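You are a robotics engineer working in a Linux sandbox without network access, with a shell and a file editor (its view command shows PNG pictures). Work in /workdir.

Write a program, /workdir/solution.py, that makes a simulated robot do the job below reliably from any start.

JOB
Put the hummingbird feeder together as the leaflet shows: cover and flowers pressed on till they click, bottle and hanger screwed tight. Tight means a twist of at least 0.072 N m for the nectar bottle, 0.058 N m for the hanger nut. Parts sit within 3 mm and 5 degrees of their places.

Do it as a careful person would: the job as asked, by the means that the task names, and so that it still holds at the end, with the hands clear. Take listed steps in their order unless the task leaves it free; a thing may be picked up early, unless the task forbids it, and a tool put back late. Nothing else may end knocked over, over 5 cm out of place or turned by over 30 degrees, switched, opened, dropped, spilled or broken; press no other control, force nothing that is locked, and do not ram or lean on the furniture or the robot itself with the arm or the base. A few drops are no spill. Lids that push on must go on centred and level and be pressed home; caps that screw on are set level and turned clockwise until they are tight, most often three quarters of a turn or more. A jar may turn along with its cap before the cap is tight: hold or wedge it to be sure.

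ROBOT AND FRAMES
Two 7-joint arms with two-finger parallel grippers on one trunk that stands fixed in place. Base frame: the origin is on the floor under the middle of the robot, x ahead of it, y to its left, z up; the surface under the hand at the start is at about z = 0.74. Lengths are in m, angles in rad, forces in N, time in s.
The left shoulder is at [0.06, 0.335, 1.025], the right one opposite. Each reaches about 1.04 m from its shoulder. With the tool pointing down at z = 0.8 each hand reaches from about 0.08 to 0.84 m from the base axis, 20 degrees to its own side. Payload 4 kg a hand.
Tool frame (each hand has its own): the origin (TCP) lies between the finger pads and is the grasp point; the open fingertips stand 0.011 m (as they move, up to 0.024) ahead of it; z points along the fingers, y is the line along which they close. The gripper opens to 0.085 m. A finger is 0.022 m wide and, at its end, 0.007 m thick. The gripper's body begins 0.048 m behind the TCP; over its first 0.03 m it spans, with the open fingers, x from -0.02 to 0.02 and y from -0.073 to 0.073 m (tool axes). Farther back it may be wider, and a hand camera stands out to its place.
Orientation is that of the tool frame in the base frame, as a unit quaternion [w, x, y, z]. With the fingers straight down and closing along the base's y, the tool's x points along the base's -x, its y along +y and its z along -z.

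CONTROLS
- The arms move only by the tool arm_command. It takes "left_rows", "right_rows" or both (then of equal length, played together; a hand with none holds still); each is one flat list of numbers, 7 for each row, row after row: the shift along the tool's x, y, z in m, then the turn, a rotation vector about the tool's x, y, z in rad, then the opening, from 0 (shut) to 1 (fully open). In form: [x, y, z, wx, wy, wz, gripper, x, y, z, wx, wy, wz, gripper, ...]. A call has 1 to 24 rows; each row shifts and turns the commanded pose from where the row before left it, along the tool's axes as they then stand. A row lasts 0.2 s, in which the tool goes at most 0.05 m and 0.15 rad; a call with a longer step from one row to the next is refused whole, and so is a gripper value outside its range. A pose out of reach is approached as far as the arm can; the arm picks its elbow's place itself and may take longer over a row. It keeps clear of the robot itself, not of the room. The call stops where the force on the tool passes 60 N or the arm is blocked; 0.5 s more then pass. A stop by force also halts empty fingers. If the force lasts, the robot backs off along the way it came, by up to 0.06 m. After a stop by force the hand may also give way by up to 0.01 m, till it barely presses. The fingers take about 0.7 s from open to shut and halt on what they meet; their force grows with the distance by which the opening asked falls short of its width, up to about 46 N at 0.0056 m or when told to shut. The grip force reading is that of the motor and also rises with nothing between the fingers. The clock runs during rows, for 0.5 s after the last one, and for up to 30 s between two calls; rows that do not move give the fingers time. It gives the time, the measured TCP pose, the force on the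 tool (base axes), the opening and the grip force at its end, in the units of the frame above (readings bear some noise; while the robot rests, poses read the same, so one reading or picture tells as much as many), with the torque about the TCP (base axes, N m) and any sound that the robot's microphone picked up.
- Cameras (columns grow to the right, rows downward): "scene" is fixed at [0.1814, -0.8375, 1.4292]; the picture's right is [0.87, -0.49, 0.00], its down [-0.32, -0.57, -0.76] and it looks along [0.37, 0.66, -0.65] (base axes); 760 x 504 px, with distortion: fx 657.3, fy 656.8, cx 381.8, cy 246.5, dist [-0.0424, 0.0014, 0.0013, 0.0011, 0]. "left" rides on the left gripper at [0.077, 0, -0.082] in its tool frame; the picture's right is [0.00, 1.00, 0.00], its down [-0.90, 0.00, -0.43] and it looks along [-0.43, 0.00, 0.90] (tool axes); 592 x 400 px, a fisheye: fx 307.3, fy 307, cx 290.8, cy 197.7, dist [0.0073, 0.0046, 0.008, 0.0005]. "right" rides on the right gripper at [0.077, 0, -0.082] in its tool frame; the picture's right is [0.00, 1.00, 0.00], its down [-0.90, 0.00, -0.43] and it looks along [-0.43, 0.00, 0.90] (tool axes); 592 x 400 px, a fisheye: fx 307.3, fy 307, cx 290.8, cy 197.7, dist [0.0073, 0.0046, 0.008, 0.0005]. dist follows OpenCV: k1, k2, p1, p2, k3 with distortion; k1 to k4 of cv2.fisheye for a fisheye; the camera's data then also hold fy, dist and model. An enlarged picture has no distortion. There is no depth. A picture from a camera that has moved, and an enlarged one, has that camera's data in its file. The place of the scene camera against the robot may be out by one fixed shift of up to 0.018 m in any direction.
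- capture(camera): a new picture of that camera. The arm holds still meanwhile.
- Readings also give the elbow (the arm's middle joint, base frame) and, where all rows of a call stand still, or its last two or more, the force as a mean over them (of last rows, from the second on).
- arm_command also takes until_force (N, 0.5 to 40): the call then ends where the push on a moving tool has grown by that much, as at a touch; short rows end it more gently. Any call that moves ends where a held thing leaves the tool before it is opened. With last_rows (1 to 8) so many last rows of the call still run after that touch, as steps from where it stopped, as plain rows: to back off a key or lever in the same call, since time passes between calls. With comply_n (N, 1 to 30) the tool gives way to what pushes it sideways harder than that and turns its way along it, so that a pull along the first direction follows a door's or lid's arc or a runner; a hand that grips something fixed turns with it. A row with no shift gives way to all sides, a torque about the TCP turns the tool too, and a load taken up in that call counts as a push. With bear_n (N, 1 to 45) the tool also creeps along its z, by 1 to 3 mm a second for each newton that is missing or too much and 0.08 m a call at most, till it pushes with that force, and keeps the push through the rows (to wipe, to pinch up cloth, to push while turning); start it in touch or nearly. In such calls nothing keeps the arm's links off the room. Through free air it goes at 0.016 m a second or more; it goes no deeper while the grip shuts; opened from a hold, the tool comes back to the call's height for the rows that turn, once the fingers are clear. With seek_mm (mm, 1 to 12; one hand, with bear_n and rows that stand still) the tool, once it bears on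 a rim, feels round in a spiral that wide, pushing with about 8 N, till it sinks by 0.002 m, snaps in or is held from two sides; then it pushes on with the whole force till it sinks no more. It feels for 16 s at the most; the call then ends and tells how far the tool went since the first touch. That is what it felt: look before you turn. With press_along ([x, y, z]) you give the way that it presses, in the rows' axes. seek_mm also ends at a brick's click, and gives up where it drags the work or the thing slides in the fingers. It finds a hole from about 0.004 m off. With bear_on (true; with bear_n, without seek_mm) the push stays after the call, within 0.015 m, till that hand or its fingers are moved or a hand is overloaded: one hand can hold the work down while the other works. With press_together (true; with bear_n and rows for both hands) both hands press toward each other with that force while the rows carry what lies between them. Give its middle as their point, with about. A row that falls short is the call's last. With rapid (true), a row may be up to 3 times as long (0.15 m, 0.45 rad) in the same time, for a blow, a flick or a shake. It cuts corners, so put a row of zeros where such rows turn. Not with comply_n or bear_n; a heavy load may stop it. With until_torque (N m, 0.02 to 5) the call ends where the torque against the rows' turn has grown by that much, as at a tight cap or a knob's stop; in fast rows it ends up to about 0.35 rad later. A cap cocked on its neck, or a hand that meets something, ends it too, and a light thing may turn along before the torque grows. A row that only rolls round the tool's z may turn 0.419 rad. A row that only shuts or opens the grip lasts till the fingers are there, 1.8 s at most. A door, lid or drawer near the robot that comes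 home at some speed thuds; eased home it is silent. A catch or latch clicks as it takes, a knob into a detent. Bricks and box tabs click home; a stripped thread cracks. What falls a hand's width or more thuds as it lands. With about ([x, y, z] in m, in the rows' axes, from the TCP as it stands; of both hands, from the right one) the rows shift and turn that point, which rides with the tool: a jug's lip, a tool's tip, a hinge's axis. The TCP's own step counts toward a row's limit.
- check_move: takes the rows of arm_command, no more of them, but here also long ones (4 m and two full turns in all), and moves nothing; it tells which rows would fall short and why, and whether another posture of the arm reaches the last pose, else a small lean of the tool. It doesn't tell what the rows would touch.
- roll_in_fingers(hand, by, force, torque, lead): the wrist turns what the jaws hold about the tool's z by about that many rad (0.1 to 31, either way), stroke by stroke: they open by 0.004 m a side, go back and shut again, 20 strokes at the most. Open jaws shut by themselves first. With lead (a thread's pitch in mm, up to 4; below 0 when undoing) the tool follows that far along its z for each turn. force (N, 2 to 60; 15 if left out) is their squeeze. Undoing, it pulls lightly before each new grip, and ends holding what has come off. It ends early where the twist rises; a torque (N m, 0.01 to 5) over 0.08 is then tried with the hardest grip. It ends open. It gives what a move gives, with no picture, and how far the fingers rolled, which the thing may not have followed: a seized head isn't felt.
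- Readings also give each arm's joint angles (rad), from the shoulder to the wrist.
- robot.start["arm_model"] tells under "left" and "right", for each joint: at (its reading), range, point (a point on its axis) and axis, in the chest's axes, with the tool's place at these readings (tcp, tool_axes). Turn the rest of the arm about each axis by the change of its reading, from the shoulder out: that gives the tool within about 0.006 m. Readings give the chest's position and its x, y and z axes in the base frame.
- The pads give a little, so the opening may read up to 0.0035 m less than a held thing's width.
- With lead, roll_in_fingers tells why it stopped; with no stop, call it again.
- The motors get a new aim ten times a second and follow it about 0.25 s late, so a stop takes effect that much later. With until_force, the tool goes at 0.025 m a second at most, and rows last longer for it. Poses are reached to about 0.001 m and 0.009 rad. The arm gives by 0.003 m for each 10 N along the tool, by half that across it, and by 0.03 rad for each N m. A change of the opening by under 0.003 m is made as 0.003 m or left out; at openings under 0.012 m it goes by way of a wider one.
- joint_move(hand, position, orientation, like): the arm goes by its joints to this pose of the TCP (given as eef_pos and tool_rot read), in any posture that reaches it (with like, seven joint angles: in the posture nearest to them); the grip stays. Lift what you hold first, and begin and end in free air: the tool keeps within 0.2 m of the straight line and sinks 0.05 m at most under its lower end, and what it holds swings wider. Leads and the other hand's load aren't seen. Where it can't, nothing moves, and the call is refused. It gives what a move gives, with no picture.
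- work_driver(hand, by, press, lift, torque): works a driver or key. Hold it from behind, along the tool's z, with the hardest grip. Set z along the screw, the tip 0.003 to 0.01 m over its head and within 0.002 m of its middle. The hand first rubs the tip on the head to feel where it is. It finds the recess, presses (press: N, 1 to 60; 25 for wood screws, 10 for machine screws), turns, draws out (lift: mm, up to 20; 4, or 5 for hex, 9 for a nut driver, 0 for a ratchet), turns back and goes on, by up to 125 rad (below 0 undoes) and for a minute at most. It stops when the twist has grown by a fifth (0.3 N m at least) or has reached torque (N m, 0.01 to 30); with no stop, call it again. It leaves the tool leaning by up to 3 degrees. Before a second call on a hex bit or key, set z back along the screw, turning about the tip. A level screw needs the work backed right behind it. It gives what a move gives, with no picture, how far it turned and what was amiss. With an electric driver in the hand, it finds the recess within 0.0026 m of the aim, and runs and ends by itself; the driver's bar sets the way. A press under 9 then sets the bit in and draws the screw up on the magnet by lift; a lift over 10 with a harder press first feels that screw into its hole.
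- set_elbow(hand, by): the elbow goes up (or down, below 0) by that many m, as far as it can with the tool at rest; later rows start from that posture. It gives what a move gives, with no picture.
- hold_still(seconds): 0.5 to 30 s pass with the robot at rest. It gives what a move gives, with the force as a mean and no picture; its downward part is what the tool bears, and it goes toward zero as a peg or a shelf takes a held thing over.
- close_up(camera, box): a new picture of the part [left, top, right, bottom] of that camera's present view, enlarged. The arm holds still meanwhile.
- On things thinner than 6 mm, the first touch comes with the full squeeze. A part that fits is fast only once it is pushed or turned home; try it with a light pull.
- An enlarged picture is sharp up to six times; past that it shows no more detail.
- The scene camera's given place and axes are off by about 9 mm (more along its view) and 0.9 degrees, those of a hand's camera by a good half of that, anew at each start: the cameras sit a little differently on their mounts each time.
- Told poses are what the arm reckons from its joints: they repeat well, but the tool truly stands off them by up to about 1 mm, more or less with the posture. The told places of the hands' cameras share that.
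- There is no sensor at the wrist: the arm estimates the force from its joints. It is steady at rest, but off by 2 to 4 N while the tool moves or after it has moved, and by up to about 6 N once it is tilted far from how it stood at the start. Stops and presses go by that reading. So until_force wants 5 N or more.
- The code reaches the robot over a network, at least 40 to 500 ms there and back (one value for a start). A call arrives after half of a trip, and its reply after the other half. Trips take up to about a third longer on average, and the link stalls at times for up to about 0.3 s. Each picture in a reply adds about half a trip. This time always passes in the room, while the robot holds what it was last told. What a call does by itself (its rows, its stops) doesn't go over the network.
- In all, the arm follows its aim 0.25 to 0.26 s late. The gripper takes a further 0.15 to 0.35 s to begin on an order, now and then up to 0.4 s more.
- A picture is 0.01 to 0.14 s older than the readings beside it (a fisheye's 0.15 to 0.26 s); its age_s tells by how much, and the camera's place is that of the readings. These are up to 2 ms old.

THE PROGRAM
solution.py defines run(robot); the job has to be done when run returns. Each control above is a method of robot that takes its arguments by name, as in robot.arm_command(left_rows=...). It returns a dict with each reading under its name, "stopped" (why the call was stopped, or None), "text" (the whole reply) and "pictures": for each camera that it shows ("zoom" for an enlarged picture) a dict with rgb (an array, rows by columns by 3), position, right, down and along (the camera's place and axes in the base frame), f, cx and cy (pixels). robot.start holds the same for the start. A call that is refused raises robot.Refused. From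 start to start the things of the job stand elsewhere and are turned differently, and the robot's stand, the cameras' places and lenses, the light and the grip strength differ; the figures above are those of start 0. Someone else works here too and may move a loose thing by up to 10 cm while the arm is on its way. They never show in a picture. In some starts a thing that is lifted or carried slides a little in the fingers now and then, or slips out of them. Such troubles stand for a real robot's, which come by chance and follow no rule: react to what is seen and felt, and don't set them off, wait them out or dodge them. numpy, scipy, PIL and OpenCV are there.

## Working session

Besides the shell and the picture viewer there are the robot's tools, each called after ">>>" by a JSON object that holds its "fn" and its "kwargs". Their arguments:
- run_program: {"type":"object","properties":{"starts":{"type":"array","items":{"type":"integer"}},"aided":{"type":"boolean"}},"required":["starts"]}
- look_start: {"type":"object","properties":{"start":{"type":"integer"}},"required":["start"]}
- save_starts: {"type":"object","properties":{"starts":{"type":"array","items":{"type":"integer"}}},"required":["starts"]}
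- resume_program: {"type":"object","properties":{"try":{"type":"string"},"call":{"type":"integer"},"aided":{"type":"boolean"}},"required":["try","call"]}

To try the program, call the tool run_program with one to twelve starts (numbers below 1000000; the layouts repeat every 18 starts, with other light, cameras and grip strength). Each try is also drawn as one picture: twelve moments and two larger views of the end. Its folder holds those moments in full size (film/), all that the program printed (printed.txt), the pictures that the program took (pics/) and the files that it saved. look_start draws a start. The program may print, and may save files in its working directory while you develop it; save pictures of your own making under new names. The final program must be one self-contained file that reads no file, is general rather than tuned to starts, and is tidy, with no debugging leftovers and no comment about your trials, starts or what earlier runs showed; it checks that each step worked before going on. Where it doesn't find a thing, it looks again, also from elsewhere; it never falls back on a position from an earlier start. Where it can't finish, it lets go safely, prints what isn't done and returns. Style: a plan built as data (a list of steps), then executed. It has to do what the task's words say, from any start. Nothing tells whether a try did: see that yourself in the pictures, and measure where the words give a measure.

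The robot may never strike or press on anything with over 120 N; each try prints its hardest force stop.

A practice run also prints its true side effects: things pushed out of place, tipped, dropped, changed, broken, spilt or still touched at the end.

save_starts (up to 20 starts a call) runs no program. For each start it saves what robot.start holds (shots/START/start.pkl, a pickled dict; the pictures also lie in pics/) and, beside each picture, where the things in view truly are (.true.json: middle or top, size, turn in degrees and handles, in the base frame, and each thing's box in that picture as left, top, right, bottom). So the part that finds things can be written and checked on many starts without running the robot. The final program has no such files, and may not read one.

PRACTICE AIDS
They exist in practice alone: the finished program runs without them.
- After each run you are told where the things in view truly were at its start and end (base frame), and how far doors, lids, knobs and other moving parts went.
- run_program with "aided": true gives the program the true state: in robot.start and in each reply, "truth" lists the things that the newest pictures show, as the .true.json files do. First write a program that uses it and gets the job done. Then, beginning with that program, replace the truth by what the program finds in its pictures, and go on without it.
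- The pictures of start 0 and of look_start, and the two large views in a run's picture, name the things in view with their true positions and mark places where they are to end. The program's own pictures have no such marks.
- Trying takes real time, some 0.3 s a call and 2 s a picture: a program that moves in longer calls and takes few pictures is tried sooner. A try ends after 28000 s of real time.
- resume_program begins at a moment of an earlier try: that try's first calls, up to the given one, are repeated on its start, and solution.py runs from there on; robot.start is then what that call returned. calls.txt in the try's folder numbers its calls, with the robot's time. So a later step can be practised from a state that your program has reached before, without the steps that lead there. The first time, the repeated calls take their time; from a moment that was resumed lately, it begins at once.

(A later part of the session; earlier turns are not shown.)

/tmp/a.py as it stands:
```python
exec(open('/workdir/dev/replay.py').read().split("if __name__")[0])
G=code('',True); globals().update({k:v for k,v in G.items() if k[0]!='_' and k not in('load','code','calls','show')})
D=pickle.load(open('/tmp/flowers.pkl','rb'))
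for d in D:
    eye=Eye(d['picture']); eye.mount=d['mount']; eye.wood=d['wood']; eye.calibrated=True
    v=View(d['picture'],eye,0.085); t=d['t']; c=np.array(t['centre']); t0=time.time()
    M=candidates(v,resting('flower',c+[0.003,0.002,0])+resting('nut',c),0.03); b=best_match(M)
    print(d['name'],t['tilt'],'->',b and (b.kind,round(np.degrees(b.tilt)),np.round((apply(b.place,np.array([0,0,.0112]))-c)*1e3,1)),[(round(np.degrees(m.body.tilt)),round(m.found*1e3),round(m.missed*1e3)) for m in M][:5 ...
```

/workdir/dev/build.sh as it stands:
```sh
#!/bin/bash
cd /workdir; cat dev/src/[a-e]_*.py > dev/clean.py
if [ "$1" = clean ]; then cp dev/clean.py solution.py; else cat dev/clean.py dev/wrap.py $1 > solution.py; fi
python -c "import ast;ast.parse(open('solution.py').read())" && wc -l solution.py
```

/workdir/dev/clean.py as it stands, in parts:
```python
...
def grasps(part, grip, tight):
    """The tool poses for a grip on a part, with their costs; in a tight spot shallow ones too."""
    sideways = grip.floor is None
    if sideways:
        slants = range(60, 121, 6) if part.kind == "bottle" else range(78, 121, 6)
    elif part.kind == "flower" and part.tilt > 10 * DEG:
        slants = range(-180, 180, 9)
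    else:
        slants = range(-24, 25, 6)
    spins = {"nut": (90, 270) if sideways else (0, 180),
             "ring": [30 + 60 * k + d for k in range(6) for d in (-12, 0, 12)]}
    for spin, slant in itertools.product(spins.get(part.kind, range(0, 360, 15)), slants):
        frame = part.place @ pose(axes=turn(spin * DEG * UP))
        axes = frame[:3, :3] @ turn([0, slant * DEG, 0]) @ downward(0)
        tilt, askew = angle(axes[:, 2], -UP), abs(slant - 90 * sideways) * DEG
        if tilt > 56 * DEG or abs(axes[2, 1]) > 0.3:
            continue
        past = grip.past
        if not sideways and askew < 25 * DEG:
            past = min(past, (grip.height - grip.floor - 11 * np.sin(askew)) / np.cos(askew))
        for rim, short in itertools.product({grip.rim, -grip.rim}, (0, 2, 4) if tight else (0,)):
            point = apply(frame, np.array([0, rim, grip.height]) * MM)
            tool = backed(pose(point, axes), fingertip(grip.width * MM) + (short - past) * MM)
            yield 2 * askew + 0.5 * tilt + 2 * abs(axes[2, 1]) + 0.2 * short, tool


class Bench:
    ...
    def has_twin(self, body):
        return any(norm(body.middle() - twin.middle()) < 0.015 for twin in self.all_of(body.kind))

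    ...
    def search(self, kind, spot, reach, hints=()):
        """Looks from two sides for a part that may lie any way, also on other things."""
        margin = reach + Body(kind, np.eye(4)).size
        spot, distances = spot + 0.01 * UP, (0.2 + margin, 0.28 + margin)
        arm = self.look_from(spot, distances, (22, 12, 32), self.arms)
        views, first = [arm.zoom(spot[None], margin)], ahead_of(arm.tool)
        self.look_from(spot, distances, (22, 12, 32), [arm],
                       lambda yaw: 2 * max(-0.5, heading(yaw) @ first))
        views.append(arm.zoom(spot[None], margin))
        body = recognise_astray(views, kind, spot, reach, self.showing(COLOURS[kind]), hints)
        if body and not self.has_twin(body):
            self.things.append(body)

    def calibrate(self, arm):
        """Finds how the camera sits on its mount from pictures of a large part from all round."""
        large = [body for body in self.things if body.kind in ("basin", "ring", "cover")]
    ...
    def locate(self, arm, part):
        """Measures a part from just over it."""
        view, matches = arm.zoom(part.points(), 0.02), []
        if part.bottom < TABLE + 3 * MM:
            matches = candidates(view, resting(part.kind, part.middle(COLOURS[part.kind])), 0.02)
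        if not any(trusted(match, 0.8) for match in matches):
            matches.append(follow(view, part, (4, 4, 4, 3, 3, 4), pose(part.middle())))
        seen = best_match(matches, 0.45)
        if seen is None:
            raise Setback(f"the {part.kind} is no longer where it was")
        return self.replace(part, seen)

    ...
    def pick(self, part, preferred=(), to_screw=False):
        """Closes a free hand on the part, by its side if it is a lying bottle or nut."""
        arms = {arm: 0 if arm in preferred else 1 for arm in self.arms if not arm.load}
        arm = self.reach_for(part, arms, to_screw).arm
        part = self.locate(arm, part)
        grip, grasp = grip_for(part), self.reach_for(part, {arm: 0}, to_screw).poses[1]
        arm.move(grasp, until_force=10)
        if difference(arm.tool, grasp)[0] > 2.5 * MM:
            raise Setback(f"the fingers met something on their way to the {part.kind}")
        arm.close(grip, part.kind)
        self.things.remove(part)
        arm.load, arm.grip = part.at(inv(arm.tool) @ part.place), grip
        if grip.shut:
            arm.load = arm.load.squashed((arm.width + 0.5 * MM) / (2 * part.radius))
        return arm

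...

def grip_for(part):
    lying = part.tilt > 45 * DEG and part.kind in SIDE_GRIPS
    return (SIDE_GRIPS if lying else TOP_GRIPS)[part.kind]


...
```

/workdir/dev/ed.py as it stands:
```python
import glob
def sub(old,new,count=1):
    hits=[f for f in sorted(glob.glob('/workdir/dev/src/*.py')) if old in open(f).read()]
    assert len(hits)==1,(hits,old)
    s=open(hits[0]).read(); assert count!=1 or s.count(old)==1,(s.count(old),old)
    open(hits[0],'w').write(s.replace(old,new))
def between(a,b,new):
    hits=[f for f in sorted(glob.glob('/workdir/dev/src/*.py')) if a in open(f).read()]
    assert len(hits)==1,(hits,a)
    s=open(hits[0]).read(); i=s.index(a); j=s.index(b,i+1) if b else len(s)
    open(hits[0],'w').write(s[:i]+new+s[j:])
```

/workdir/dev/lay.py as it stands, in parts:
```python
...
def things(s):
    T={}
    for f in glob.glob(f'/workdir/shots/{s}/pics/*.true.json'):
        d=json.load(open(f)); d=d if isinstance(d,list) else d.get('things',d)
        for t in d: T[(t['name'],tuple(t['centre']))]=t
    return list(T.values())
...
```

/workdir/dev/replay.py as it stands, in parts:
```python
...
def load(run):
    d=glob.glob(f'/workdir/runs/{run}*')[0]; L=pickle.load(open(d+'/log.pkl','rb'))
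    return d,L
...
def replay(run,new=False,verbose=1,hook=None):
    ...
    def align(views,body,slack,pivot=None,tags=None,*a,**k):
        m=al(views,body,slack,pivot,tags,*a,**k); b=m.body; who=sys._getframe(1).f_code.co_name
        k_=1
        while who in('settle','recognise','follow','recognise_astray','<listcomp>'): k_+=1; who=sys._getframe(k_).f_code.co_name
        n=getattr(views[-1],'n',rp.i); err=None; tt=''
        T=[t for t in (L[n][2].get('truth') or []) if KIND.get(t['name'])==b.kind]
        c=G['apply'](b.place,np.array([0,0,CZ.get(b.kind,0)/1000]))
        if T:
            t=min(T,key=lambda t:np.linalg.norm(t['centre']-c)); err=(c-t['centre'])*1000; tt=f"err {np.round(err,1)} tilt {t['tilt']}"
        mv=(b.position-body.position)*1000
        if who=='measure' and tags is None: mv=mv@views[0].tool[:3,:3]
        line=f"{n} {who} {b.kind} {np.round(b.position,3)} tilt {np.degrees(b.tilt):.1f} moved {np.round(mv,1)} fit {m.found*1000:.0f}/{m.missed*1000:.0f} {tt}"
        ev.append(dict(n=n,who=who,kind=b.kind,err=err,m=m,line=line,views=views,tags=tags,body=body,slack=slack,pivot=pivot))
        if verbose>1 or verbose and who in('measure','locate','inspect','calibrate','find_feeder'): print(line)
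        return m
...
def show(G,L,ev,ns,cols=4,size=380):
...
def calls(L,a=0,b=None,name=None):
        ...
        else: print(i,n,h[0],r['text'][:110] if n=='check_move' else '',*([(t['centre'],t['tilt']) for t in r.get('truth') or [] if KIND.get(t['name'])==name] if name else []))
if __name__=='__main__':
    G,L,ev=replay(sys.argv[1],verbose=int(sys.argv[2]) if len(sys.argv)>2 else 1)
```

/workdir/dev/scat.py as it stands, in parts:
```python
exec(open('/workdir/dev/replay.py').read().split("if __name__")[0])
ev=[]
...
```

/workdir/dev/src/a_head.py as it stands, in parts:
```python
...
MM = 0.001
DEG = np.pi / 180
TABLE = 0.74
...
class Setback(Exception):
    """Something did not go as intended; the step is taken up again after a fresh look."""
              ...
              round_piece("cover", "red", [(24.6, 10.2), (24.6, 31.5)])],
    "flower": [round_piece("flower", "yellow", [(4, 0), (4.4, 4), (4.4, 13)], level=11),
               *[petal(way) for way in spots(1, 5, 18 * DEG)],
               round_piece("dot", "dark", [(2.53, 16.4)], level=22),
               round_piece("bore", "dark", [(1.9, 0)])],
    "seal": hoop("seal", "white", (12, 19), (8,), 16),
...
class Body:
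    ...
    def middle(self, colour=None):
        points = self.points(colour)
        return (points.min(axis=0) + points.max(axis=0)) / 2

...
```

View /tmp/m.png

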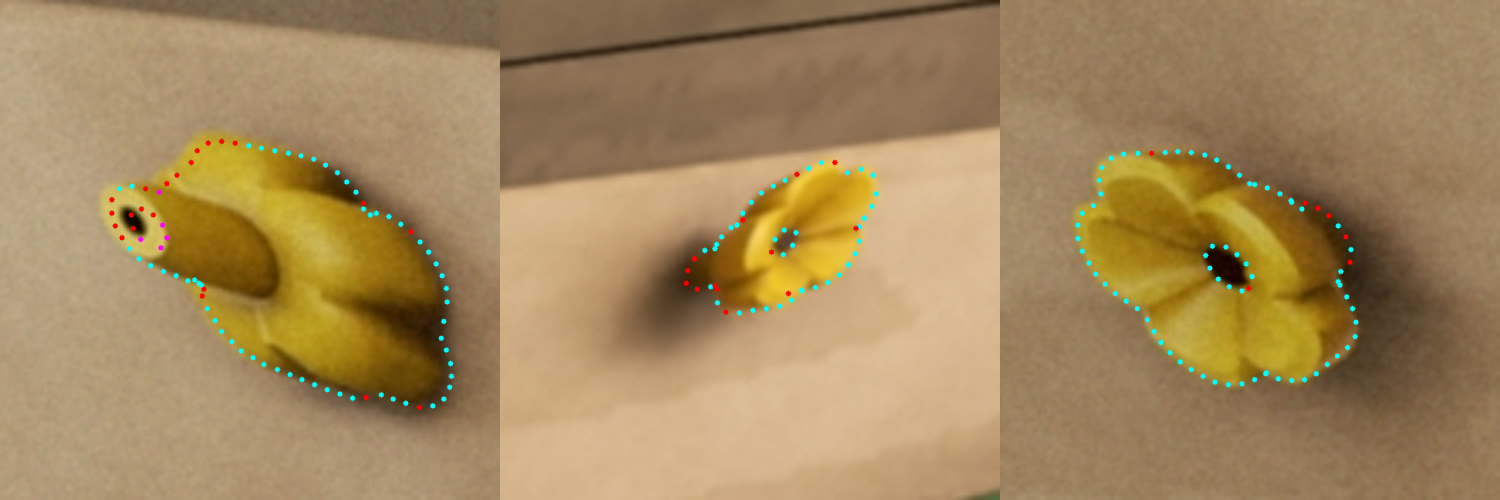

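```bash
cd /workdir/dev; cat > /tmp/e.py <<'EOF'
exec(open('/workdir/dev/ed.py').read())
sub('[(4, 0), (4.4, 4), (4.4, 13)], level=11)','[(3.4, -0.3), (4.2, 4), (4.4, 13)], level=11)')
sub('[(1.9, 0)])],','[(1.6, -0.3)])],')
sub('''        if body and not self.has_twin(body):
            self.things.append(body)
''','''        if body and not self.has_twin(body):
            self.things.append(body)
            return body
        return None
''')
sub('''        if part.bottom < TABLE + 3 * MM:
            matches''','''        if part.bottom < TABLE + 3 * MM and not is_tumbled(part):
            matches''')
sub('''        arms = {arm: 0 if arm in preferred else 1 for arm in self.arms if not arm.load}
''','''        if is_tumbled(part):
            self.things.remove(part)
            part = self.search(part.kind, part.middle(), 0.025, [part])
            if part is None:
                raise Setback("a flower that has fallen over is not to be made out")
        arms = {arm: 0 if arm in preferred else 1 for arm in self.arms if not arm.load}
''')
sub('''    elif part.kind == "flower" and part.tilt > 10 * DEG:
        slants''','''    elif is_tumbled(part):
        slants''')
sub('''def grip_for(part):''','''def is_tumbled(part):
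    """Whether it is a flower that has fallen over: one picture does not tell how it lies."""
    return part.kind == "flower" and part.tilt > 10 * DEG


def grip_for(part):''')
EOF
python /tmp/e.py; cat /tmp/three.py; ./build.sh /tmp/three.py; python /tmp/a.py | cut -c1-150 | sed -n '1,12p'
```

```text
ATTEMPTS=3
1777 solution.py
028_start5:7 0 -> ('flower', 0, array([-0.9,  0.5,  0.5])) [(0, 121, 12), (0, 32, 135)] 0.3s
028_start5:8 0 -> ('flower', 0, array([-1.3,  0.1,  0.5])) [(0, 118, 12), (0, 46, 106)] 0.2s
028_start5:21 0 -> ('flower', 0, array([-0.8, -1.1,  0.5])) [(0, 110, 12), (0, 35, 126)] 0.3s
028_start5:28 0 -> ('flower', 85, array([-0.7,  0.1,  1.1])) [(0, 118, 48), (0, 28, 194), (180, 76, 73), (76, 57, 92), (85, 123, 22)] 0.7s
028_start5:279 180 -> ('flower', 180, array([-1.1,  1.7,  0. ])) [(0, 83, 75), (0, 56, 142), (180, 100, 41), (61, 91, 56), (47, 107, 48)] 0.7s
028_start5:309 180 -> ('flower', 180, array([-0.9,  1.5,  0. ])) [(0, 74, 79), (0, 64, 134), (180, 96, 41), (42, 84, 60), (43, 103, 46)] 0.7s
028_start10:7 0 -> ('flower', 0, array([-1.3, -1.3,  0.5])) [(0, 121, 14), (0, 34, 140)] 0.3s
028_start10:8 0 -> ('flower', 0, array([-1.1, -0.9,  0.5])) [(0, 114, 6), (0, 33, 109)] 0.2s
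028_start10:23 0 -> ('flower', 0, array([-1. , -1.7,  0.5])) [(0, 133, 7), (0, 22, 164)] 0.3s
028_start10:26 43 -> ('flower', 44, array([-0. , -1.6, -1.2])) [(0, 65, 52), (0, 58, 49), (180, 50, 47), (47, 82, 25), (63, 74, 33)] 0.6s
028_start10:241 0 -> ('flower', 0, array([-0.7, -1.9,  0.5])) [(0, 126, 12), (0, 31, 152)] 0.3s
028_start10:243 43 -> ('flower', 43, array([ 0.2, -1.7, -1.2])) [(0, 57, 62), (0, 59, 47), (180, 56, 42), (46, 77, 30), (64, 74, 35)] 0.6s
```

```bash
cd /workdir/dev; cat > /tmp/e.py <<'EOF'
exec(open('/workdir/dev/ed.py').read())
sub('[(3.4, -0.3), (4.2, 4), (4.4, 13)], level=11)','[(3.6, 0), (4.3, 4), (4.4, 13)], level=11)')
sub('[(1.6, -0.3)])],','[(1.6, 0)])],')
EOF
python /tmp/e.py; echo ATTEMPTS=4 > /tmp/four.py; ./build.sh /tmp/four.py; python /tmp/a.py | cut -c1-80 | sed -n '1,7p'; cat wrap.py
```

```text
1777 solution.py
028_start5:7 0 -> ('flower', 0, array([-0.8,  0.3,  0.2])) [(0, 121, 10), (0, 32
028_start5:8 0 -> ('flower', 0, array([-1.2, -0.2,  0.2])) [(0, 117, 8), (0, 46,
028_start5:21 0 -> ('flower', 0, array([-0.6, -1.4,  0.2])) [(0, 111, 10), (0, 3
028_start5:28 0 -> ('flower', 0, array([-1.1,  1.4,  0.2])) [(0, 140, 19), (0, 2
028_start5:279 180 -> ('flower', 88, array([-0.9,  3.1,  1.5])) [(0, 78, 73), (0
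028_start5:309 180 -> ('flower', 180, array([-0.9,  1.6,  0. ])) [(0, 72, 79), (
028_start10:7 0 -> ('flower', 0, array([-1.1, -1.5,  0.2])) [(0, 121, 14), (0, 3


# DEV WRAPPER
import pickle as _pk, traceback as _tb
_run=run
class _Rec:
    def __init__(s,robot):
        s.r=robot; s.Refused=robot.Refused; s.start=robot.start
        s.log=[('start',{},robot.start)]; s.n=0
    def __getattr__(s,name):
        def f(**kw):
            try: r=getattr(s.r,name)(**kw)
            except s.Refused as e:
                s.log.append((name,kw,str(e))); raise
            s.n+=1
            q=dict(r); q['pictures']={c:{k:(cv2.imencode('.png',v)[1] if k=='rgb' else v) for k,v in p.items()} for c,p in r.get('pictures',{}).items()}
            s.log.append((name,kw,q)); return r
        return f
def run(robot):
    rec=_Rec(robot)
    try: _run(rec)
    except Exception: print(_tb.format_exc()[-900:])
    print('calls',rec.n,'time',[r['time_s'] for n,k,r in rec.log if isinstance(r,dict) and 'time_s' in r][-1])
    _pk.dump(rec.log,open('log.pkl','wb'))
```

>>> {"fn": "run_program", "kwargs": {"starts": [1,5,6,10], "aided": true}}

```text
start 1: the program ran to its end; ended at 1788 s after 1265 calls; force stops 0; side effects: none; picture: runs/029_start1/film.png
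truly, at the start (base frame, m): feeder basin middle [0.662, -0.068, 0.754], turned -105.0 degrees; perch ring middle [0.653, 0.132, 0.747], turned 87.0 degrees; bottle seal middle [0.428, -0.251, 0.744], turned -72.0 degrees; rain guard middle [0.562, -0.494, 0.757], turned -126.0 degrees; ant moat middle [0.523, 0.129, 0.75], turned -9.0 degrees; basin cover middle [0.773, -0.244, 0.756], turned -99.0 degrees; feeder flower middle [0.475, -0.095, 0.751], turned -127.0 degrees; feeder flower middle [0.657, -0.376, 0.751], turned 100.0 degrees; feeder flower middle [0.453, -0.361, 0.751], turned -45.0 degrees; feeder flower middle [0.801, -0.378, 0.751], turned -94.0 degrees; feeder flower middle [0.529, -0.022, 0.751], turned 105.0 degrees; feeder flower middle [0.473, -0.033, 0.751], turned 18.0 degrees; nectar bottle middle [0.894, 0.178, 0.769], turned 12.0 degrees; hanger nut middle [0.606, 0.259, 0.748], turned -94.0 degrees; flower holder middle [0.535, -0.295, 0.749], turned -90.0 degrees
truly, at the end (base frame, m): feeder basin middle [0.666, -0.071, 0.754], turned -98.0 degrees; perch ring middle [0.666, -0.071, 0.753], turned 85.0 degrees; bottle seal middle [0.667, -0.072, 0.776], turned -61.0 degrees; rain guard middle [0.666, -0.071, 0.899], turned -66.0 degrees; ant moat middle [0.667, -0.071, 0.926], turned -9.0 degrees; basin cover middle [0.666, -0.071, 0.777], turned -99.0 degrees; feeder flower middle [0.624, -0.087, 0.772], turned -68.0 degrees; feeder flower middle [0.701, -0.099, 0.772], turned 162.0 degrees; feeder flower middle [0.673, -0.027, 0.772], turned -57.0 degrees; feeder flower middle [0.708, -0.055, 0.772], turned -72.0 degrees; feeder flower middle [0.631, -0.043, 0.772], turned 115.0 degrees; feeder flower middle [0.66, -0.116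, 0.772], turned 44.0 degrees; nectar bottle middle [0.666, -0.071, 0.862], turned 106.0 degrees; hanger nut middle [0.539, 0.039, 0.759], turned -15.0 degrees; flower holder middle [0.535, -0.295, 0.749], turned -90.0 degrees
basin: the left camera's pictures do not agree
ring: the part slipped out of the fingers
ring: the ring has shifted in the fingers
flower: the right arm fell short
flower: the part slipped out of the fingers
seal: the right arm fell short
seal: the right arm fell short
bottle: the fingers missed the bottle
nut: the nut cannot be brought to its seat
nut: the nut cannot be brought to its seat
nut: the nut cannot be brought to its seat
nut: the nut cannot be brought to its seat
Not done: nut
calls 1265 time 1788.1

start 5: the program ran to its end; ended at 769 s after 470 calls; force stops 0; side effects: none; picture: runs/029_start5/film.png
truly, at the start (base frame, m): feeder basin middle [0.422, -0.031, 0.754], turned 88.0 degrees; perch ring middle [0.451, 0.191, 0.747], turned -7.0 degrees; bottle seal middle [0.573, 0.054, 0.744], turned 148.0 degrees; rain guard middle [0.594, -0.34, 0.757], turned 118.0 degrees; ant moat middle [0.367, 0.36, 0.75], turned -140.0 degrees; basin cover middle [0.584, -0.171, 0.756], turned -81.0 degrees; feeder flower middle [0.311, 0.094, 0.751], turned 4.0 degrees; feeder flower middle [0.573, -0.047, 0.751], turned 5.0 degrees; feeder flower middle [0.385, -0.31, 0.751], turned -86.0 degrees; feeder flower middle [0.649, -0.032, 0.751], turned -10.0 degrees; feeder flower middle [0.334, -0.357, 0.751], turned -66.0 degrees; feeder flower middle [0.701, -0.035, 0.751], turned -90.0 degrees; nectar bottle middle [0.643, 0.264, 0.769], turned -140.0 degrees; hanger nut middle [0.76, 0.321, 0.748],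 turned -93.0 degrees; flower holder middle [0.435, -0.195, 0.749], turned -90.0 degrees; leaflet middle [0.855, -0.026, 0.873], turned -85.0 degrees
truly, at the end (base frame, m): feeder basin middle [0.411, -0.028, 0.754], turned 133.0 degrees; perch ring middle [0.411, -0.028, 0.753], turned 22.0 degrees; bottle seal middle [0.411, -0.028, 0.776], turned 179.0 degrees; rain guard middle [0.411, -0.028, 0.899], turned -37.0 degrees; ant moat middle [0.411, -0.028, 0.926], turned 62.0 degrees; basin cover middle [0.411, -0.028, 0.777], turned -45.0 degrees; feeder flower middle [0.379, 0.004, 0.772], turned 39.0 degrees; feeder flower middle [0.443, -0.059, 0.772], turned 40.0 degrees; feeder flower middle [0.368, -0.039, 0.772], turned -123.0 degrees; feeder flower middle [0.423, 0.016, 0.772], turned 10.0 degrees; feeder flower middle [0.455, -0.016, 0.772], turned -31.0 degrees; feeder flower middle [0.399, -0.071, 0.772], turned -62.0 degrees; nectar bottle middle [0.411, -0.028, 0.862], turned -174.0 degrees; hanger nut middle [0.411, -0.028, 0.955], turned -45.0 degrees; flower holder middle [0.435, -0.195, 0.749], turned -90.0 degrees
The feeder is together.
calls 470 time 769.1

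start 6: the program ran to its end; ended at 1238 s after 640 calls; force stops 0; side effects: none; picture: runs/029_start6/film.png
truly, at the start (base frame, m): feeder basin middle [0.549, 0.013, 0.754], turned 31.0 degrees; perch ring middle [0.697, 0.312, 0.747], turned -47.0 degrees; bottle seal middle [0.532, 0.397, 0.744], turned 116.0 degrees; rain guard middle [0.73, -0.385, 0.757], turned -102.0 degrees; ant moat middle [0.508, 0.206, 0.75], turned 157.0 degrees; basin cover middle [0.732, -0.123, 0.756], turned -90.0 degrees; feeder flower middle [0.508, -0.339, 0.751], turned 91.0 degrees; feeder flower middle [0.776, -0.227, 0.751], turned -88.0 degrees; feeder flower middle [0.439, -0.21, 0.751], turned 168.0 degrees; feeder flower middle [0.748, -0.014, 0.751], turned -10.0 degrees; feeder flower middle [0.613, -0.334, 0.751], turned -179.0 degrees; feeder flower middle [0.688, 0.035, 0.751], turned 78.0 degrees; nectar bottle middle [0.804, 0.376, 0.769], turned 29.0 degrees; hanger nut middle [0.501, 0.303, 0.748], turned 109.0 degrees; flower holder middle [0.535, -0.195, 0.749], turned -90.0 degrees
truly, at the end (base frame, m): feeder basin middle [0.554, 0.009, 0.754], turned 74.0 degrees; perch ring middle [0.553, 0.009, 0.753], turned 15.0 degrees; bottle seal middle [0.555, 0.009, 0.776], turned 155.0 degrees; rain guard middle [0.554, 0.009, 0.899], turned 120.0 degrees; ant moat middle [0.554, 0.009, 0.926], turned 4.0 degrees; basin cover middle [0.554, 0.009, 0.777], turned -47.0 degrees; feeder flower middle [0.523, 0.042, 0.772], turned 140.0 degrees; feeder flower middle [0.585, -0.024, 0.772], turned -152.0 degrees; feeder flower middle [0.511, -0.002, 0.772], turned 37.0 degrees; feeder flower middle [0.541, -0.034, 0.772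], turned -122.0 degrees; feeder flower middle [0.598, 0.019, 0.772], turned 124.0 degrees; nectar bottle middle [0.554, 0.009, 0.862], turned -158.0 degrees; hanger nut middle [0.554, 0.009, 0.955], turned 120.0 degrees; flower holder middle [0.535, -0.195, 0.749], turned -90.0 degrees
seal: the left arm fell short
nut: the nut does not screw down
The feeder is together.
calls 640 time 1237.5

start 10: the program ran to its end; ended at 929 s after 572 calls; force stops 0; side effects: none; picture: runs/029_start10/film.png
truly, at the start (base frame, m): feeder basin middle [0.609, 0.031, 0.754], turned -120.0 degrees; perch ring middle [0.638, 0.26, 0.747], turned -175.0 degrees; bottle seal middle [0.44, 0.19, 0.744], turned 176.0 degrees; rain guard middle [0.699, -0.326, 0.757], turned -121.0 degrees; ant moat middle [0.717, 0.407, 0.75], turned -36.0 degrees; basin cover middle [0.633, -0.158, 0.756], turned -99.0 degrees; feeder flower middle [0.44, 0.193, 0.751], turned -12.0 degrees; feeder flower middle [0.414, -0.073, 0.751], turned 42.0 degrees; feeder flower middle [0.754, -0.107, 0.751], turned 112.0 degrees; feeder flower middle [0.739, -0.009, 0.751], turned 43.0 degrees; feeder flower middle [0.541, -0.317, 0.751], turned -78.0 degrees; feeder flower middle [0.452, 0.061, 0.751], turned 0.0 degrees; nectar bottle middle [0.502, 0.466, 0.769], turned -51.0 degrees; hanger nut middle [0.493, 0.247, 0.748], turned 16.0 degrees; flower holder middle [0.485, -0.195, 0.749], turned -90.0 degrees
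truly, at the end (base frame, m): feeder basin middle [0.612, 0.027, 0.754], turned -78.0 degrees; perch ring middle [0.612, 0.027, 0.753], turned -122.0 degrees; bottle seal middle [0.612, 0.026, 0.776], turned -147.0 degrees; rain guard middle [0.612, 0.027, 0.899], turned -40.0 degrees; ant moat middle [0.611, 0.027, 0.926], turned -16.0 degrees; basin cover middle [0.612, 0.027, 0.777], turned -63.0 degrees; feeder flower middle [0.592, 0.067, 0.772], turned 5.0 degrees; feeder flower middle [0.632, -0.013, 0.772], turned 138.0 degrees; feeder flower middle [0.587, -0.011, 0.772], turned 165.0 degrees; feeder flower middle [0.657, 0.024, 0.772], turned 76.0 degrees; feeder flower middle [0.637, 0.065, 0.772], turned 9.0 degrees; feeder flower middle [0.567, 0.03, 0.772], turned 36.0 degrees; nectar bottle middle [0.612, 0.027, 0.862], turned 122.0 degrees; hanger nut middle [0.612, 0.027, 0.955], turned 30.0 degrees; flower holder middle [0.485, -0.195, 0.749], turned -90.0 degrees
flower: a flower that has fallen over is not to be made out
The feeder is together.
calls 572 time 929.2
```

```bash
cd /workdir/dev; cat > /tmp/b.py <<'EOF'
exec(open('/workdir/dev/replay.py').read().split("if __name__")[0])
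G,L,ev=replay('029_start1',verbose=0)
pickle.dump(0,open('/tmp/x','wb'))
for e in ev:
    if e['who'] in('calibrate',): print(e['line'])
EOF
sed -i "s/'settle','recognise','follow'/'settle','candidates','follow'/" replay.py; time python /tmp/b.py
```

```text
>>> [275] flower: a flower that has fallen over is not to be made out
>>> [572] The feeder is together.
69 calibrate basin [0.609 0.031 0.74 ] tilt 0.1 moved [4.5 1.2 0.1] fit 2358/64 err [-0.5 -0.1  0.1] tilt 0
96 calibrate basin [0.61  0.031 0.74 ] tilt 0.0 moved [ 1.1 -0.  -0.1] fit 2273/75 err [ 0.7 -0.1 -0.1] tilt 0
real	0m41.163s
user	0m40.638s
sys	0m0.562s
```

```bash
cd /workdir/dev; sed -i "s|d=glob.glob(f'/workdir/runs/{run}\*')\[0\]|d=sorted(glob.glob(f'/workdir/runs/{run}*'))[0]|" replay.py; cat > /tmp/b.py <<'EOF'
exec(open('/workdir/dev/replay.py').read().split("if __name__")[0])
G,L,ev=replay('029_start1',verbose=0)
for e in ev:
    if e['who'] in('calibrate',) or e['kind']=='nut' and e['who'] in ('locate','measure'): print(e['line'])
EOF
time python /tmp/b.py | cut -c1-150 | head -70
```

```text
>>> [56] basin: the left camera's pictures do not agree
>>> [167] ring: the part slipped out of the fingers
>>> [215] ring: the ring has shifted in the fingers
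>>> [451] flower: the right arm fell short
>>> [496] flower: the part slipped out of the fingers
>>> [570] seal: the right arm fell short
>>> [642] seal: the right arm fell short
>>> [763] bottle: the fingers missed the bottle
>>> [989] nut: the nut cannot be brought to its seat
>>> [1079] nut: the nut cannot be brought to its seat
>>> [1169] nut: the nut cannot be brought to its seat
>>> [1262] nut: the nut cannot be brought to its seat
log ends
56 calibrate ring [0.653 0.132 0.74 ] tilt 0.1 moved [ 0.3 -5.6  0.1] fit 7221/4608 err [-57.7  11.    0.4] tilt 0
115 calibrate basin [ 0.662 -0.068  0.74 ] tilt 0.1 moved [-0.8  3.7  0.1] fit 2365/38 err [-0.1  0.2  0.1] tilt 0
142 calibrate basin [ 0.662 -0.068  0.74 ] tilt 0.1 moved [ 0.2 -0.3 -0.1] fit 2259/117 err [ 0.  -0.1 -0.1] tilt 0
914 locate nut [0.625 0.258 0.754] tilt 108.6 moved [ 0.6  0.7 -0.1] fit 178/2 err [-0.1 -0.1 -0.2] tilt 108
925 locate nut [ 0.5   -0.001  0.865] tilt 2.1 moved [ 0.5  0.2 -1. ] fit 89/21 err [-0.3 -0.1 -0. ] tilt 1
925 locate nut [ 0.501 -0.     0.866] tilt 2.1 moved [1.  0.2 0. ] fit 85/22 err [ 0.3 -0.1  1. ] tilt 1
941 locate nut [0.54 0.04 0.74] tilt 0.0 moved [-0.2 -0.1 -0. ] fit 105/3 err [0.4 0.5 0.7] tilt 0
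954 locate nut [0.54 0.04 0.74] tilt 0.0 moved [ 0.2 -0.3 -0. ] fit 103/2 err [ 0.2 -0.   0.7] tilt 0
967 locate nut [0.54 0.04 0.74] tilt 0.0 moved [ 0.1 -0.3 -0. ] fit 104/3 err [-0.  -0.3  0.7] tilt 0
980 locate nut [0.541 0.04  0.74 ] tilt 0.0 moved [ 0. -0. -0.] fit 107/5 err [ 0.5 -0.   0.7] tilt 0
1018 locate nut [0.541 0.039 0.74 ] tilt 0.0 moved [ 0.2 -0.2 -0. ] fit 107/2 err [ 0.5 -0.6  0.7] tilt 0
1031 locate nut [0.54 0.04 0.74] tilt 0.0 moved [-0.1 -0.  -0. ] fit 104/2 err [ 0.1 -0.   0.7] tilt 0
1044 locate nut [0.541 0.039 0.74 ] tilt 0.0 moved [-0.2  0.2 -0. ] fit 107/3 err [ 0.5 -0.7  0.7] tilt 0
1057 locate nut [0.54 0.04 0.74] tilt 0.0 moved [-0.1 -0.1 -0. ] fit 107/2 err [ 0.7 -0.3  0.7] tilt 0
1070 locate nut [0.54 0.04 0.74] tilt 0.0 moved [-0.  -0.2 -0. ] fit 102/3 err [ 0.3 -0.2  0.7] tilt 0
1108 locate nut [0.54  0.039 0.74 ] tilt 0.0 moved [ 0.2  0.1 -0. ] fit 108/3 err [ 0.  -1.1  0.7] tilt 0
1121 locate nut [0.54  0.038 0.74 ] tilt 0.0 moved [-0.5  0.  -0. ] fit 108/3 err [ 0.2 -0.4  0.7] tilt 0
1134 locate nut [0.539 0.039 0.74 ] tilt 0.0 moved [-0.4  0.  -0. ] fit 107/3 err [ 0.1 -0.8  0.7] tilt 0
1147 locate nut [0.54  0.039 0.74 ] tilt 0.0 moved [-0.3  0.2 -0. ] fit 106/2 err [ 0.2 -0.7  0.7] tilt 0
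1160 locate nut [0.54 0.04 0.74] tilt 0.0 moved [-0.1  0.4 -0. ] fit 100/2 err [ 0.2 -0.8  0.7] tilt 0
1201 locate nut [0.54  0.039 0.74 ] tilt 0.0 moved [ 0.4 -0.1 -0. ] fit 104/3 err [ 0.1 -0.1  0.7] tilt 0
1214 locate nut [0.541 0.04  0.74 ] tilt 0.0 moved [-0.3  0.  -0. ] fit 100/4 err [-0.2 -0.3  0.7] tilt 0
1227 locate nut [0.54  0.039 0.74 ] tilt 0.0 moved [ 0.2  0.1 -0. ] fit 109/3 err [ 0.6 -1.1  0.7] tilt 0
1240 locate nut [0.54  0.039 0.74 ] tilt 0.0 moved [-0.1 -0.  -0. ] fit 107/3 err [ 0.2 -1.1  0.7] tilt 0
1253 locate nut [0.54  0.039 0.74 ] tilt 0.0 moved [-0.   0.2 -0. ] fit 101/3 err [0.2 0.  0.7] tilt 0
real	2m12.373s
user	2m10.480s
sys	0m1.802s
```

```bash
cd /workdir/dev; cat > /tmp/b.py <<'EOF'
exec(open('/workdir/dev/replay.py').read().split("if __name__")[0])
d,L=load('029_start1')
calls(L,925,957); print(); calls(L,444,452); print(); calls(L,562,571); print(); calls(L,635,643);print(); calls(L,752,764,'bottle')
EOF
python /tmp/b.py | cut -c1-190
```

```text
925 close_up r 
927  r 2  502.8 -3.8 969.7 F -2 -1 2 w 38.3  
928  r 2 until_f=10 501.4 -0.8 908.9 F -1 -1 0 w 38.3  
929  r 1  501.1 -1.0 909.2 F -2 -1 1 w 5.2  
930  l 1  500.6 16.4 869.7 F 1 2 -1 w 35.7  
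931  l 3  501.2 116.4 869.5 F -1 2 1 w 35.7  
932  l 13  382.1 460.4 1061.9 F 1 2 0 w 35.7  
934  r 4  539.7 41.6 807.2 F -1 -1 0 w 4.9  
935  r 9 until_f=5 539.4 40.8 783.4 F -1 -1 2 w 4.9 touch 
936  r 1  539.4 40.8 783.4 F 0 -1 2 w 38.0  
937  r 2  539.9 41.1 833.0 F -1 0 1 w 38.0  
939  r 2  540.0 39.4 844.5 F 0 0 1 w 38.0  
941 close_up r 
943  r 2  540.7 40.8 843.4 F 0 0 1 w 38.0  
944  r 2 until_f=10 540.6 40.7 783.4 F -1 -2 1 w 38.0  
945  r 1  540.5 40.7 783.3 F -1 -2 1 w 4.9  
947  r 3  539.6 40.0 807.9 F 0 0 1 w 4.9  
948  r 9 until_f=5 540.1 40.6 783.3 F -2 -1 2 w 4.9 touch 
949  r 1  540.1 40.6 783.3 F -2 -1 1 w 38.0  
950  r 2  540.0 40.3 833.4 F -1 0 1 w 38.0  
952  r 2  540.0 40.3 843.5 F -1 0 1 w 38.0  
954 close_up r 
956  r 2  540.2 40.0 843.3 F -1 0 0 w 38.0  

445 close_up r 
446  r 3  662.9 -33.6 810.5 F 0 0 2 w 24.1  
447  r 1  663.7 -34.4 810.7 F 0 0 1 w 24.1  
448  r 1  663.0 -34.3 810.4 F 0 0 1 w 24.1  
449  r 5 until_f=6 663.1 -33.6 808.8 F 0 1 2 w 24.1 touch 
450  r 8 bear_n=12 seek_mm=4 663.9 -33.3 808.6 F 1 -2 10 w 24.1  
451  r 2  658.7 -32.9 825.2 F 0 0 1 w 24.1  

562  r 1  651.1 -74.6 822.8 F -1 -1 0 w 28.1  
563  r 7 until_f=6 651.1 -74.9 816.7 F -2 -1 2 w 28.4 touch 
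564  r 1  651.1 -74.9 816.6 F -1 -1 1 w 48.1  
565  r 1  650.9 -73.8 840.8 F 0 0 0 w 48.1  
567  r 2  650.8 -75.6 832.8 F -1 1 1 w 6.1  
568  r 7 until_f=6 651.6 -75.7 804.4 F -2 -1 5 w 6.1  
569  r 8 bear_n=12 652.1 -75.3 804.4 F -4 -2 12 w 6.4  
570  r 1  649.8 -75.5 823.4 F -1 -1 0 w 6.1  

636 close_up r 
638  r 5  651.1 -72.8 831.9 F 0 -1 1 w 7.2  
639  r 1  651.2 -74.5 830.9 F -1 -1 2 w 7.2  
640  r 7 until_f=6 651.4 -74.7 804.4 F -1 -1 2 w 7.2 touch 
641  r 8 bear_n=12 652.5 -74.3 804.3 F -4 -2 12 w 7.2  
642  r 1  649.8 -75.6 823.2 F -1 0 1 w 7.2  

752  r 23 bear_n=10 654.1 -61.5 925.5 F 0 0 11 w 22.0  
753  r 8 bear_n=1 652.3 -62.3 925.8 F -2 -2 1 w 21.5  
754  r 1  653.0 -61.5 926.1 F -2 -1 2 w 40.3  
755  r 23  655.8 -82.0 926.2 F 0 0 1 w 40.3  
756  r 1  656.3 -82.7 925.7 F 0 0 1 w 22.9  
757  r 23 bear_n=10 653.2 -61.8 928.1 F 0 0 13 w 7.5  
758  r 8 bear_n=1 652.0 -62.1 927.9 F 0 -2 2 w 7.5  
759  r 1  651.7 -61.9 927.3 F 0 -2 1 w 40.3  
760  r 23  656.4 -82.4 927.1 F -1 0 0 w 40.3  
761  r 1  656.2 -82.5 928.9 F -2 -1 2 w 7.5  
762  r 1  656.1 -82.4 926.6 F -2 -1 0 w 40.3  
763  r 2  661.8 -101.3 973.3 F -1 0 1 w 40.3  
```

```bash
cd /workdir/dev; cat > /tmp/b.py <<'EOF'
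exec(open('/workdir/dev/replay.py').read().split("if __name__")[0])
import os
for s in range(18):
    fs=glob.glob(f'/workdir/shots/{s}/*scene*.true.json')+glob.glob(f'/workdir/shots/{s}/pics/*scene*.true.json')
    T=json.load(open(fs[0])); T=T if isinstance(T,list) else T.get('things',T)
    b=[t for t in T if t['name']=='feeder basin'][0]; c=np.array(b.get('centre',b.get('middle')))
    print(s,c[:2],'L %.3f R %.3f'%(np.hypot(c[0]-.06,c[1]-.335),np.hypot(c[0]-.06,c[1]+.335)))
d,L=load('029_start6')
n=[i for i,(a,k,r) in enumerate(L) if k.get('until_force')==6][-2:]
print(n); calls(L,n[0]-3,n[0]+60)
EOF
python /tmp/b.py | cut -c1-120 | grep -v "hold\| 1  "
```

```text
0 [ 0.565 -0.093] L 0.662 R 0.560
1 [ 0.662 -0.068] L 0.724 R 0.659
2 [ 0.541 -0.005] L 0.589 R 0.583
3 [0.556 0.079] L 0.558 R 0.646
4 [ 0.544 -0.09 ] L 0.644 R 0.542
5 [ 0.422 -0.031] L 0.515 R 0.473
6 [0.549 0.013] L 0.585 R 0.600
7 [ 0.567 -0.029] L 0.624 R 0.592
8 [ 0.665 -0.059] L 0.722 R 0.665
9 [ 0.605 -0.114] L 0.706 R 0.588
10 [0.609 0.031] L 0.628 R 0.660
11 [0.52  0.093] L 0.520 R 0.628
12 [ 0.54  -0.145] L 0.679 R 0.516
13 [ 0.581 -0.017] L 0.629 R 0.610
14 [ 0.569 -0.101] L 0.670 R 0.560
15 [0.533 0.092] L 0.532 R 0.637
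16 [ 0.515 -0.028] L 0.582 R 0.549
17 [ 0.444 -0.076] L 0.562 R 0.463
[467, 502]
464  l 4  553.7 8.9 975.9 F 0 0 -3 w 43.5  
467  l 8 until_f=6 553.2 8.6 943.4 F 0 0 -1 w 43.5 touch 
469  l 2  553.2 8.3 993.6 F 0 0 -3 w 58.5  
471 close_up l 
473  l 17  510.7 307.6 826.3 F 1 -1 0 w 35.4  
475 close_up l 
477  l 2  510.3 306.7 826.9 F 0 -1 -1 w 35.4  
478  l 2 until_f=10 492.1 300.1 770.3 F 1 0 0 w 35.4  
481  l 24  415.4 52.4 837.1 F 2 -4 -3 w 20.7  
482  l 4  379.4 19.1 869.7 F 0 -3 -4 w 20.7  
484  r 13  381.2 0.8 970.2 F 0 0 2 w 38.1  
486 close_up r 
488  r 2  381.4 0.6 970.0 F 0 0 2 w 38.1  
489  r 2 until_f=10 381.1 0.4 910.1 F 0 -2 3 w 38.1  
492  l 3  379.2 119.0 869.8 F 1 -5 -2 w 34.7  
493  l 13  380.8 459.7 1060.5 F 1 1 -2 w 34.7  
495  r 24  532.9 -6.9 1005.5 F -1 1 3 w 4.8  
498 close_up r 
499  r 3  553.4 8.7 989.3 F -2 -1 2 w 4.8  
502  r 4 until_f=6 553.5 8.7 982.6 F 0 0 2 w 4.8 touch 
503  r 23 bear_n=10 554.4 7.9 982.6 F -1 -1 11 w 4.8  
504  r 8 bear_n=1 554.4 8.0 983.7 F -1 0 1 w 4.8  
506  r 23  554.6 7.6 982.9 F 0 -1 1 w 38.1  
508  r 23 bear_n=12 554.0 8.8 981.9 F 0 0 10 w 4.8  
509  r 8 bear_n=1 553.8 7.7 982.1 F -1 0 1 w 4.8  
511  r 23  554.4 8.5 982.0 F 2 2 2 w 38.1  
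513  r 23 bear_n=12 555.3 6.8 981.1 F -1 -3 12 w 4.8  
514  r 8 bear_n=1 554.4 7.3 981.2 F 1 0 2 w 4.8  
516  r 23  554.1 8.8 980.7 F 0 0 1 w 38.1  
518  r 23 bear_n=12 554.9 8.3 980.3 F -2 0 13 w 4.8  
519  r 8 bear_n=1 554.2 7.1 981.2 F 0 1 1 w 4.8  
521  r 23  553.7 8.4 980.8 F 0 -1 2 w 38.1  
523  r 23 bear_n=12 554.5 10.1 980.1 F -1 3 13 w 4.8  
524  r 8 bear_n=1 554.5 7.7 980.5 F 1 1 -1 w 4.8  
526  r 23  554.1 8.5 981.2 F 0 0 2 w 38.1  
```

```bash
cd /workdir/dev; cat > /tmp/b.py <<'EOF'
exec(open('/workdir/dev/replay.py').read().split("if __name__")[0])
d,L=load('029_start6')
for i in range(502,len(L)):
    n,k,r=L[i]
    if isinstance(r,str): continue
    if 'bear_n' in k and k['bear_n']>2 or n=='hold_still' and k['seconds']==.5 or n=='joint_move' or 'until_force' in k:
        h='left' if 'left_rows' in k else 'right'
        print(i,n[:4],h[0],k.get('bear_n'),np.round(r[h+'_eef_pos'][2]*1000,1),np.round(r[h+'_contact_force']),'Tz',r[h+'_wrist_torque'][2],r.get('heard'))
    for t in r.get('truth') or []:
        if t['name']=='hanger nut' and n=='close_up': print('   ',i,t['centre'],t['yaw'],t['tilt'])
EOF
python /tmp/b.py | cut -c1-120
```

```text
502 arm_ r None 982.6 [-0.  0.  2.] Tz -0.24 None
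503 arm_ r 10 982.6 [-1. -1. 11.] Tz -0.05 None
508 arm_ r 12 981.9 [-0. -0. 10.] Tz 0.1 None
513 arm_ r 12 981.1 [-1. -3. 12.] Tz 0.07 None
518 arm_ r 12 980.3 [-2. -0. 13.] Tz -0.05 None
523 arm_ r 12 980.1 [-1.  3. 13.] Tz 0.05 None
528 arm_ r 12 980.2 [-1. -2. 11.] Tz -0.06 None
533 arm_ r 12 979.6 [ 0.  4. 12.] Tz 0.08 None
538 arm_ r 14 979.3 [ 2.  0. 14.] Tz 0.23 None
543 arm_ r 16 979.6 [ 1. -1. 17.] Tz 0.26 None
548 arm_ r 18 979.9 [ 1.  0. 17.] Tz 0.5 None
553 arm_ r 20 980.5 [ 2. -2. 19.] Tz 0.36 None
560 join r None 1059.4 [0. 1. 2.] Tz -0.09 None
561 join r None 1059.5 [1. 1. 2.] Tz -0.08 None
    565 [0.553, 0.009, 0.955] -60.0 0
    572 [0.553, 0.009, 0.955] -60.0 0
    576 [0.553, 0.009, 0.955] -60.0 0
    580 [0.553, 0.009, 0.955] -60.0 0
    616 [0.553, 0.009, 0.955] -60.0 0
    621 [0.553, 0.009, 0.955] -60.0 0
    625 [0.553, 0.009, 0.955] -60.0 0
628 arm_ r None 979.0 [-1.  0.  2.] Tz 0.07 None
630 arm_ r 10 979.2 [-1.  0. 12.] Tz 0.3 None
632 hold r None 979.2 [-0.  0. 12.] Tz 0.21 None
    637 [0.554, 0.009, 0.955] 120.0 0
```

```bash
cd /workdir/dev; cat > /tmp/b.py <<'EOF'
exec(open('/workdir/dev/replay.py').read().split("if __name__")[0])
def hook(G,rp): del rp.L[510:]
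G,L,ev=replay('029_start1',verbose=0,hook=hook)
for e in ev:
    if 430<e['n']<447 or 485<e['n']<500: print(e['line'])
calls(L,432,447); calls(L,484,497,'x')
ns=sorted({e['n'] for e in ev if e['who'] in('measure','locate') and 430<e['n']<500}); print(ns)
show(G,L,ev,ns,4,380)
EOF
python /tmp/b.py | cut -c1-150 | tail -42
```

```text
>>> [56] basin: the left camera's pictures do not agree
>>> [167] ring: the part slipped out of the fingers
>>> [215] ring: the ring has shifted in the fingers
>>> [451] flower: the right arm fell short
>>> [496] flower: the part slipped out of the fingers
log ends
438 measure flower [ 0.662 -0.033  0.799] tilt 0.9 moved [ 1.5 -0.6 -2.6] fit 74/3 err [1.1 1.4 2.7] tilt 0
438 measure basin [ 0.652 -0.076  0.74 ] tilt 0.0 moved [-1.7 -1.4  0. ] fit 78/2 err [-0.2 -0.2  0. ] tilt 0
445 measure flower [ 0.662 -0.034  0.799] tilt 0.8 moved [-0.   0.6 -0.4] fit 75/3 err [1.7 1.3 2.9] tilt 0
445 measure flower [ 0.662 -0.034  0.798] tilt 0.6 moved [-0.4  0.6 -0. ] fit 74/4 err [1.5 1.1 2.5] tilt 0
445 measure basin [ 0.652 -0.076  0.74 ] tilt 0.0 moved [0.1 0.1 0. ] fit 79/2 err [-0.1 -0.2  0.1] tilt 0
490 locate flower [0.591 0.069 0.74 ] tilt 0.0 moved [0.1 0.1 0. ] fit 101/1 err [ 0.5 -0.9  0.2] tilt 0
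432  r 2  453.9 -360.5 836.8 F 0 0 1 w 34.8  
433  r 2 until_f=10 453.0 -361.2 776.2 F 0 0 2 w 34.8  
434  r 1  452.8 -361.0 776.8 F 0 1 2 w 24.1  
436  r 16  660.9 -34.1 833.0 F 0 0 1 w 24.1  
438 close_up r 
439  r 3  663.2 -34.7 809.8 F 0 -1 1 w 24.1  
440  r 1  663.5 -32.9 810.5 F 0 -1 1 w 24.1  
441  r 1  663.3 -34.5 810.5 F 0 0 1 w 24.1  
442  r 5 until_f=6 663.4 -34.3 808.9 F -1 0 2 w 24.1 touch 
443  r 2  660.8 -34.7 833.2 F -1 0 0 w 24.1  
445 close_up r 
446  r 3  662.9 -33.6 810.5 F 0 0 2 w 24.1  
484 close_up r 
485 close_up r 
487  l 12  379.7 460.0 1060.4 F 1 0 0 w 85.3  
488  r 13  590.4 68.7 837.5 F -1 0 1 w 35.1  
490 close_up r 
492  r 2  590.5 69.9 836.0 F -1 0 0 w 35.1  
493  r 2 until_f=10 591.9 68.6 776.8 F 1 -1 1 w 35.1  
494  r 1  592.0 68.6 776.9 F 1 -1 1 w 23.2  
496  r 24  591.9 68.9 798.1 F -2 0 0 w 0.0  the held thing left the tool; the commanded pose is now the 
[438, 445, 490]
```

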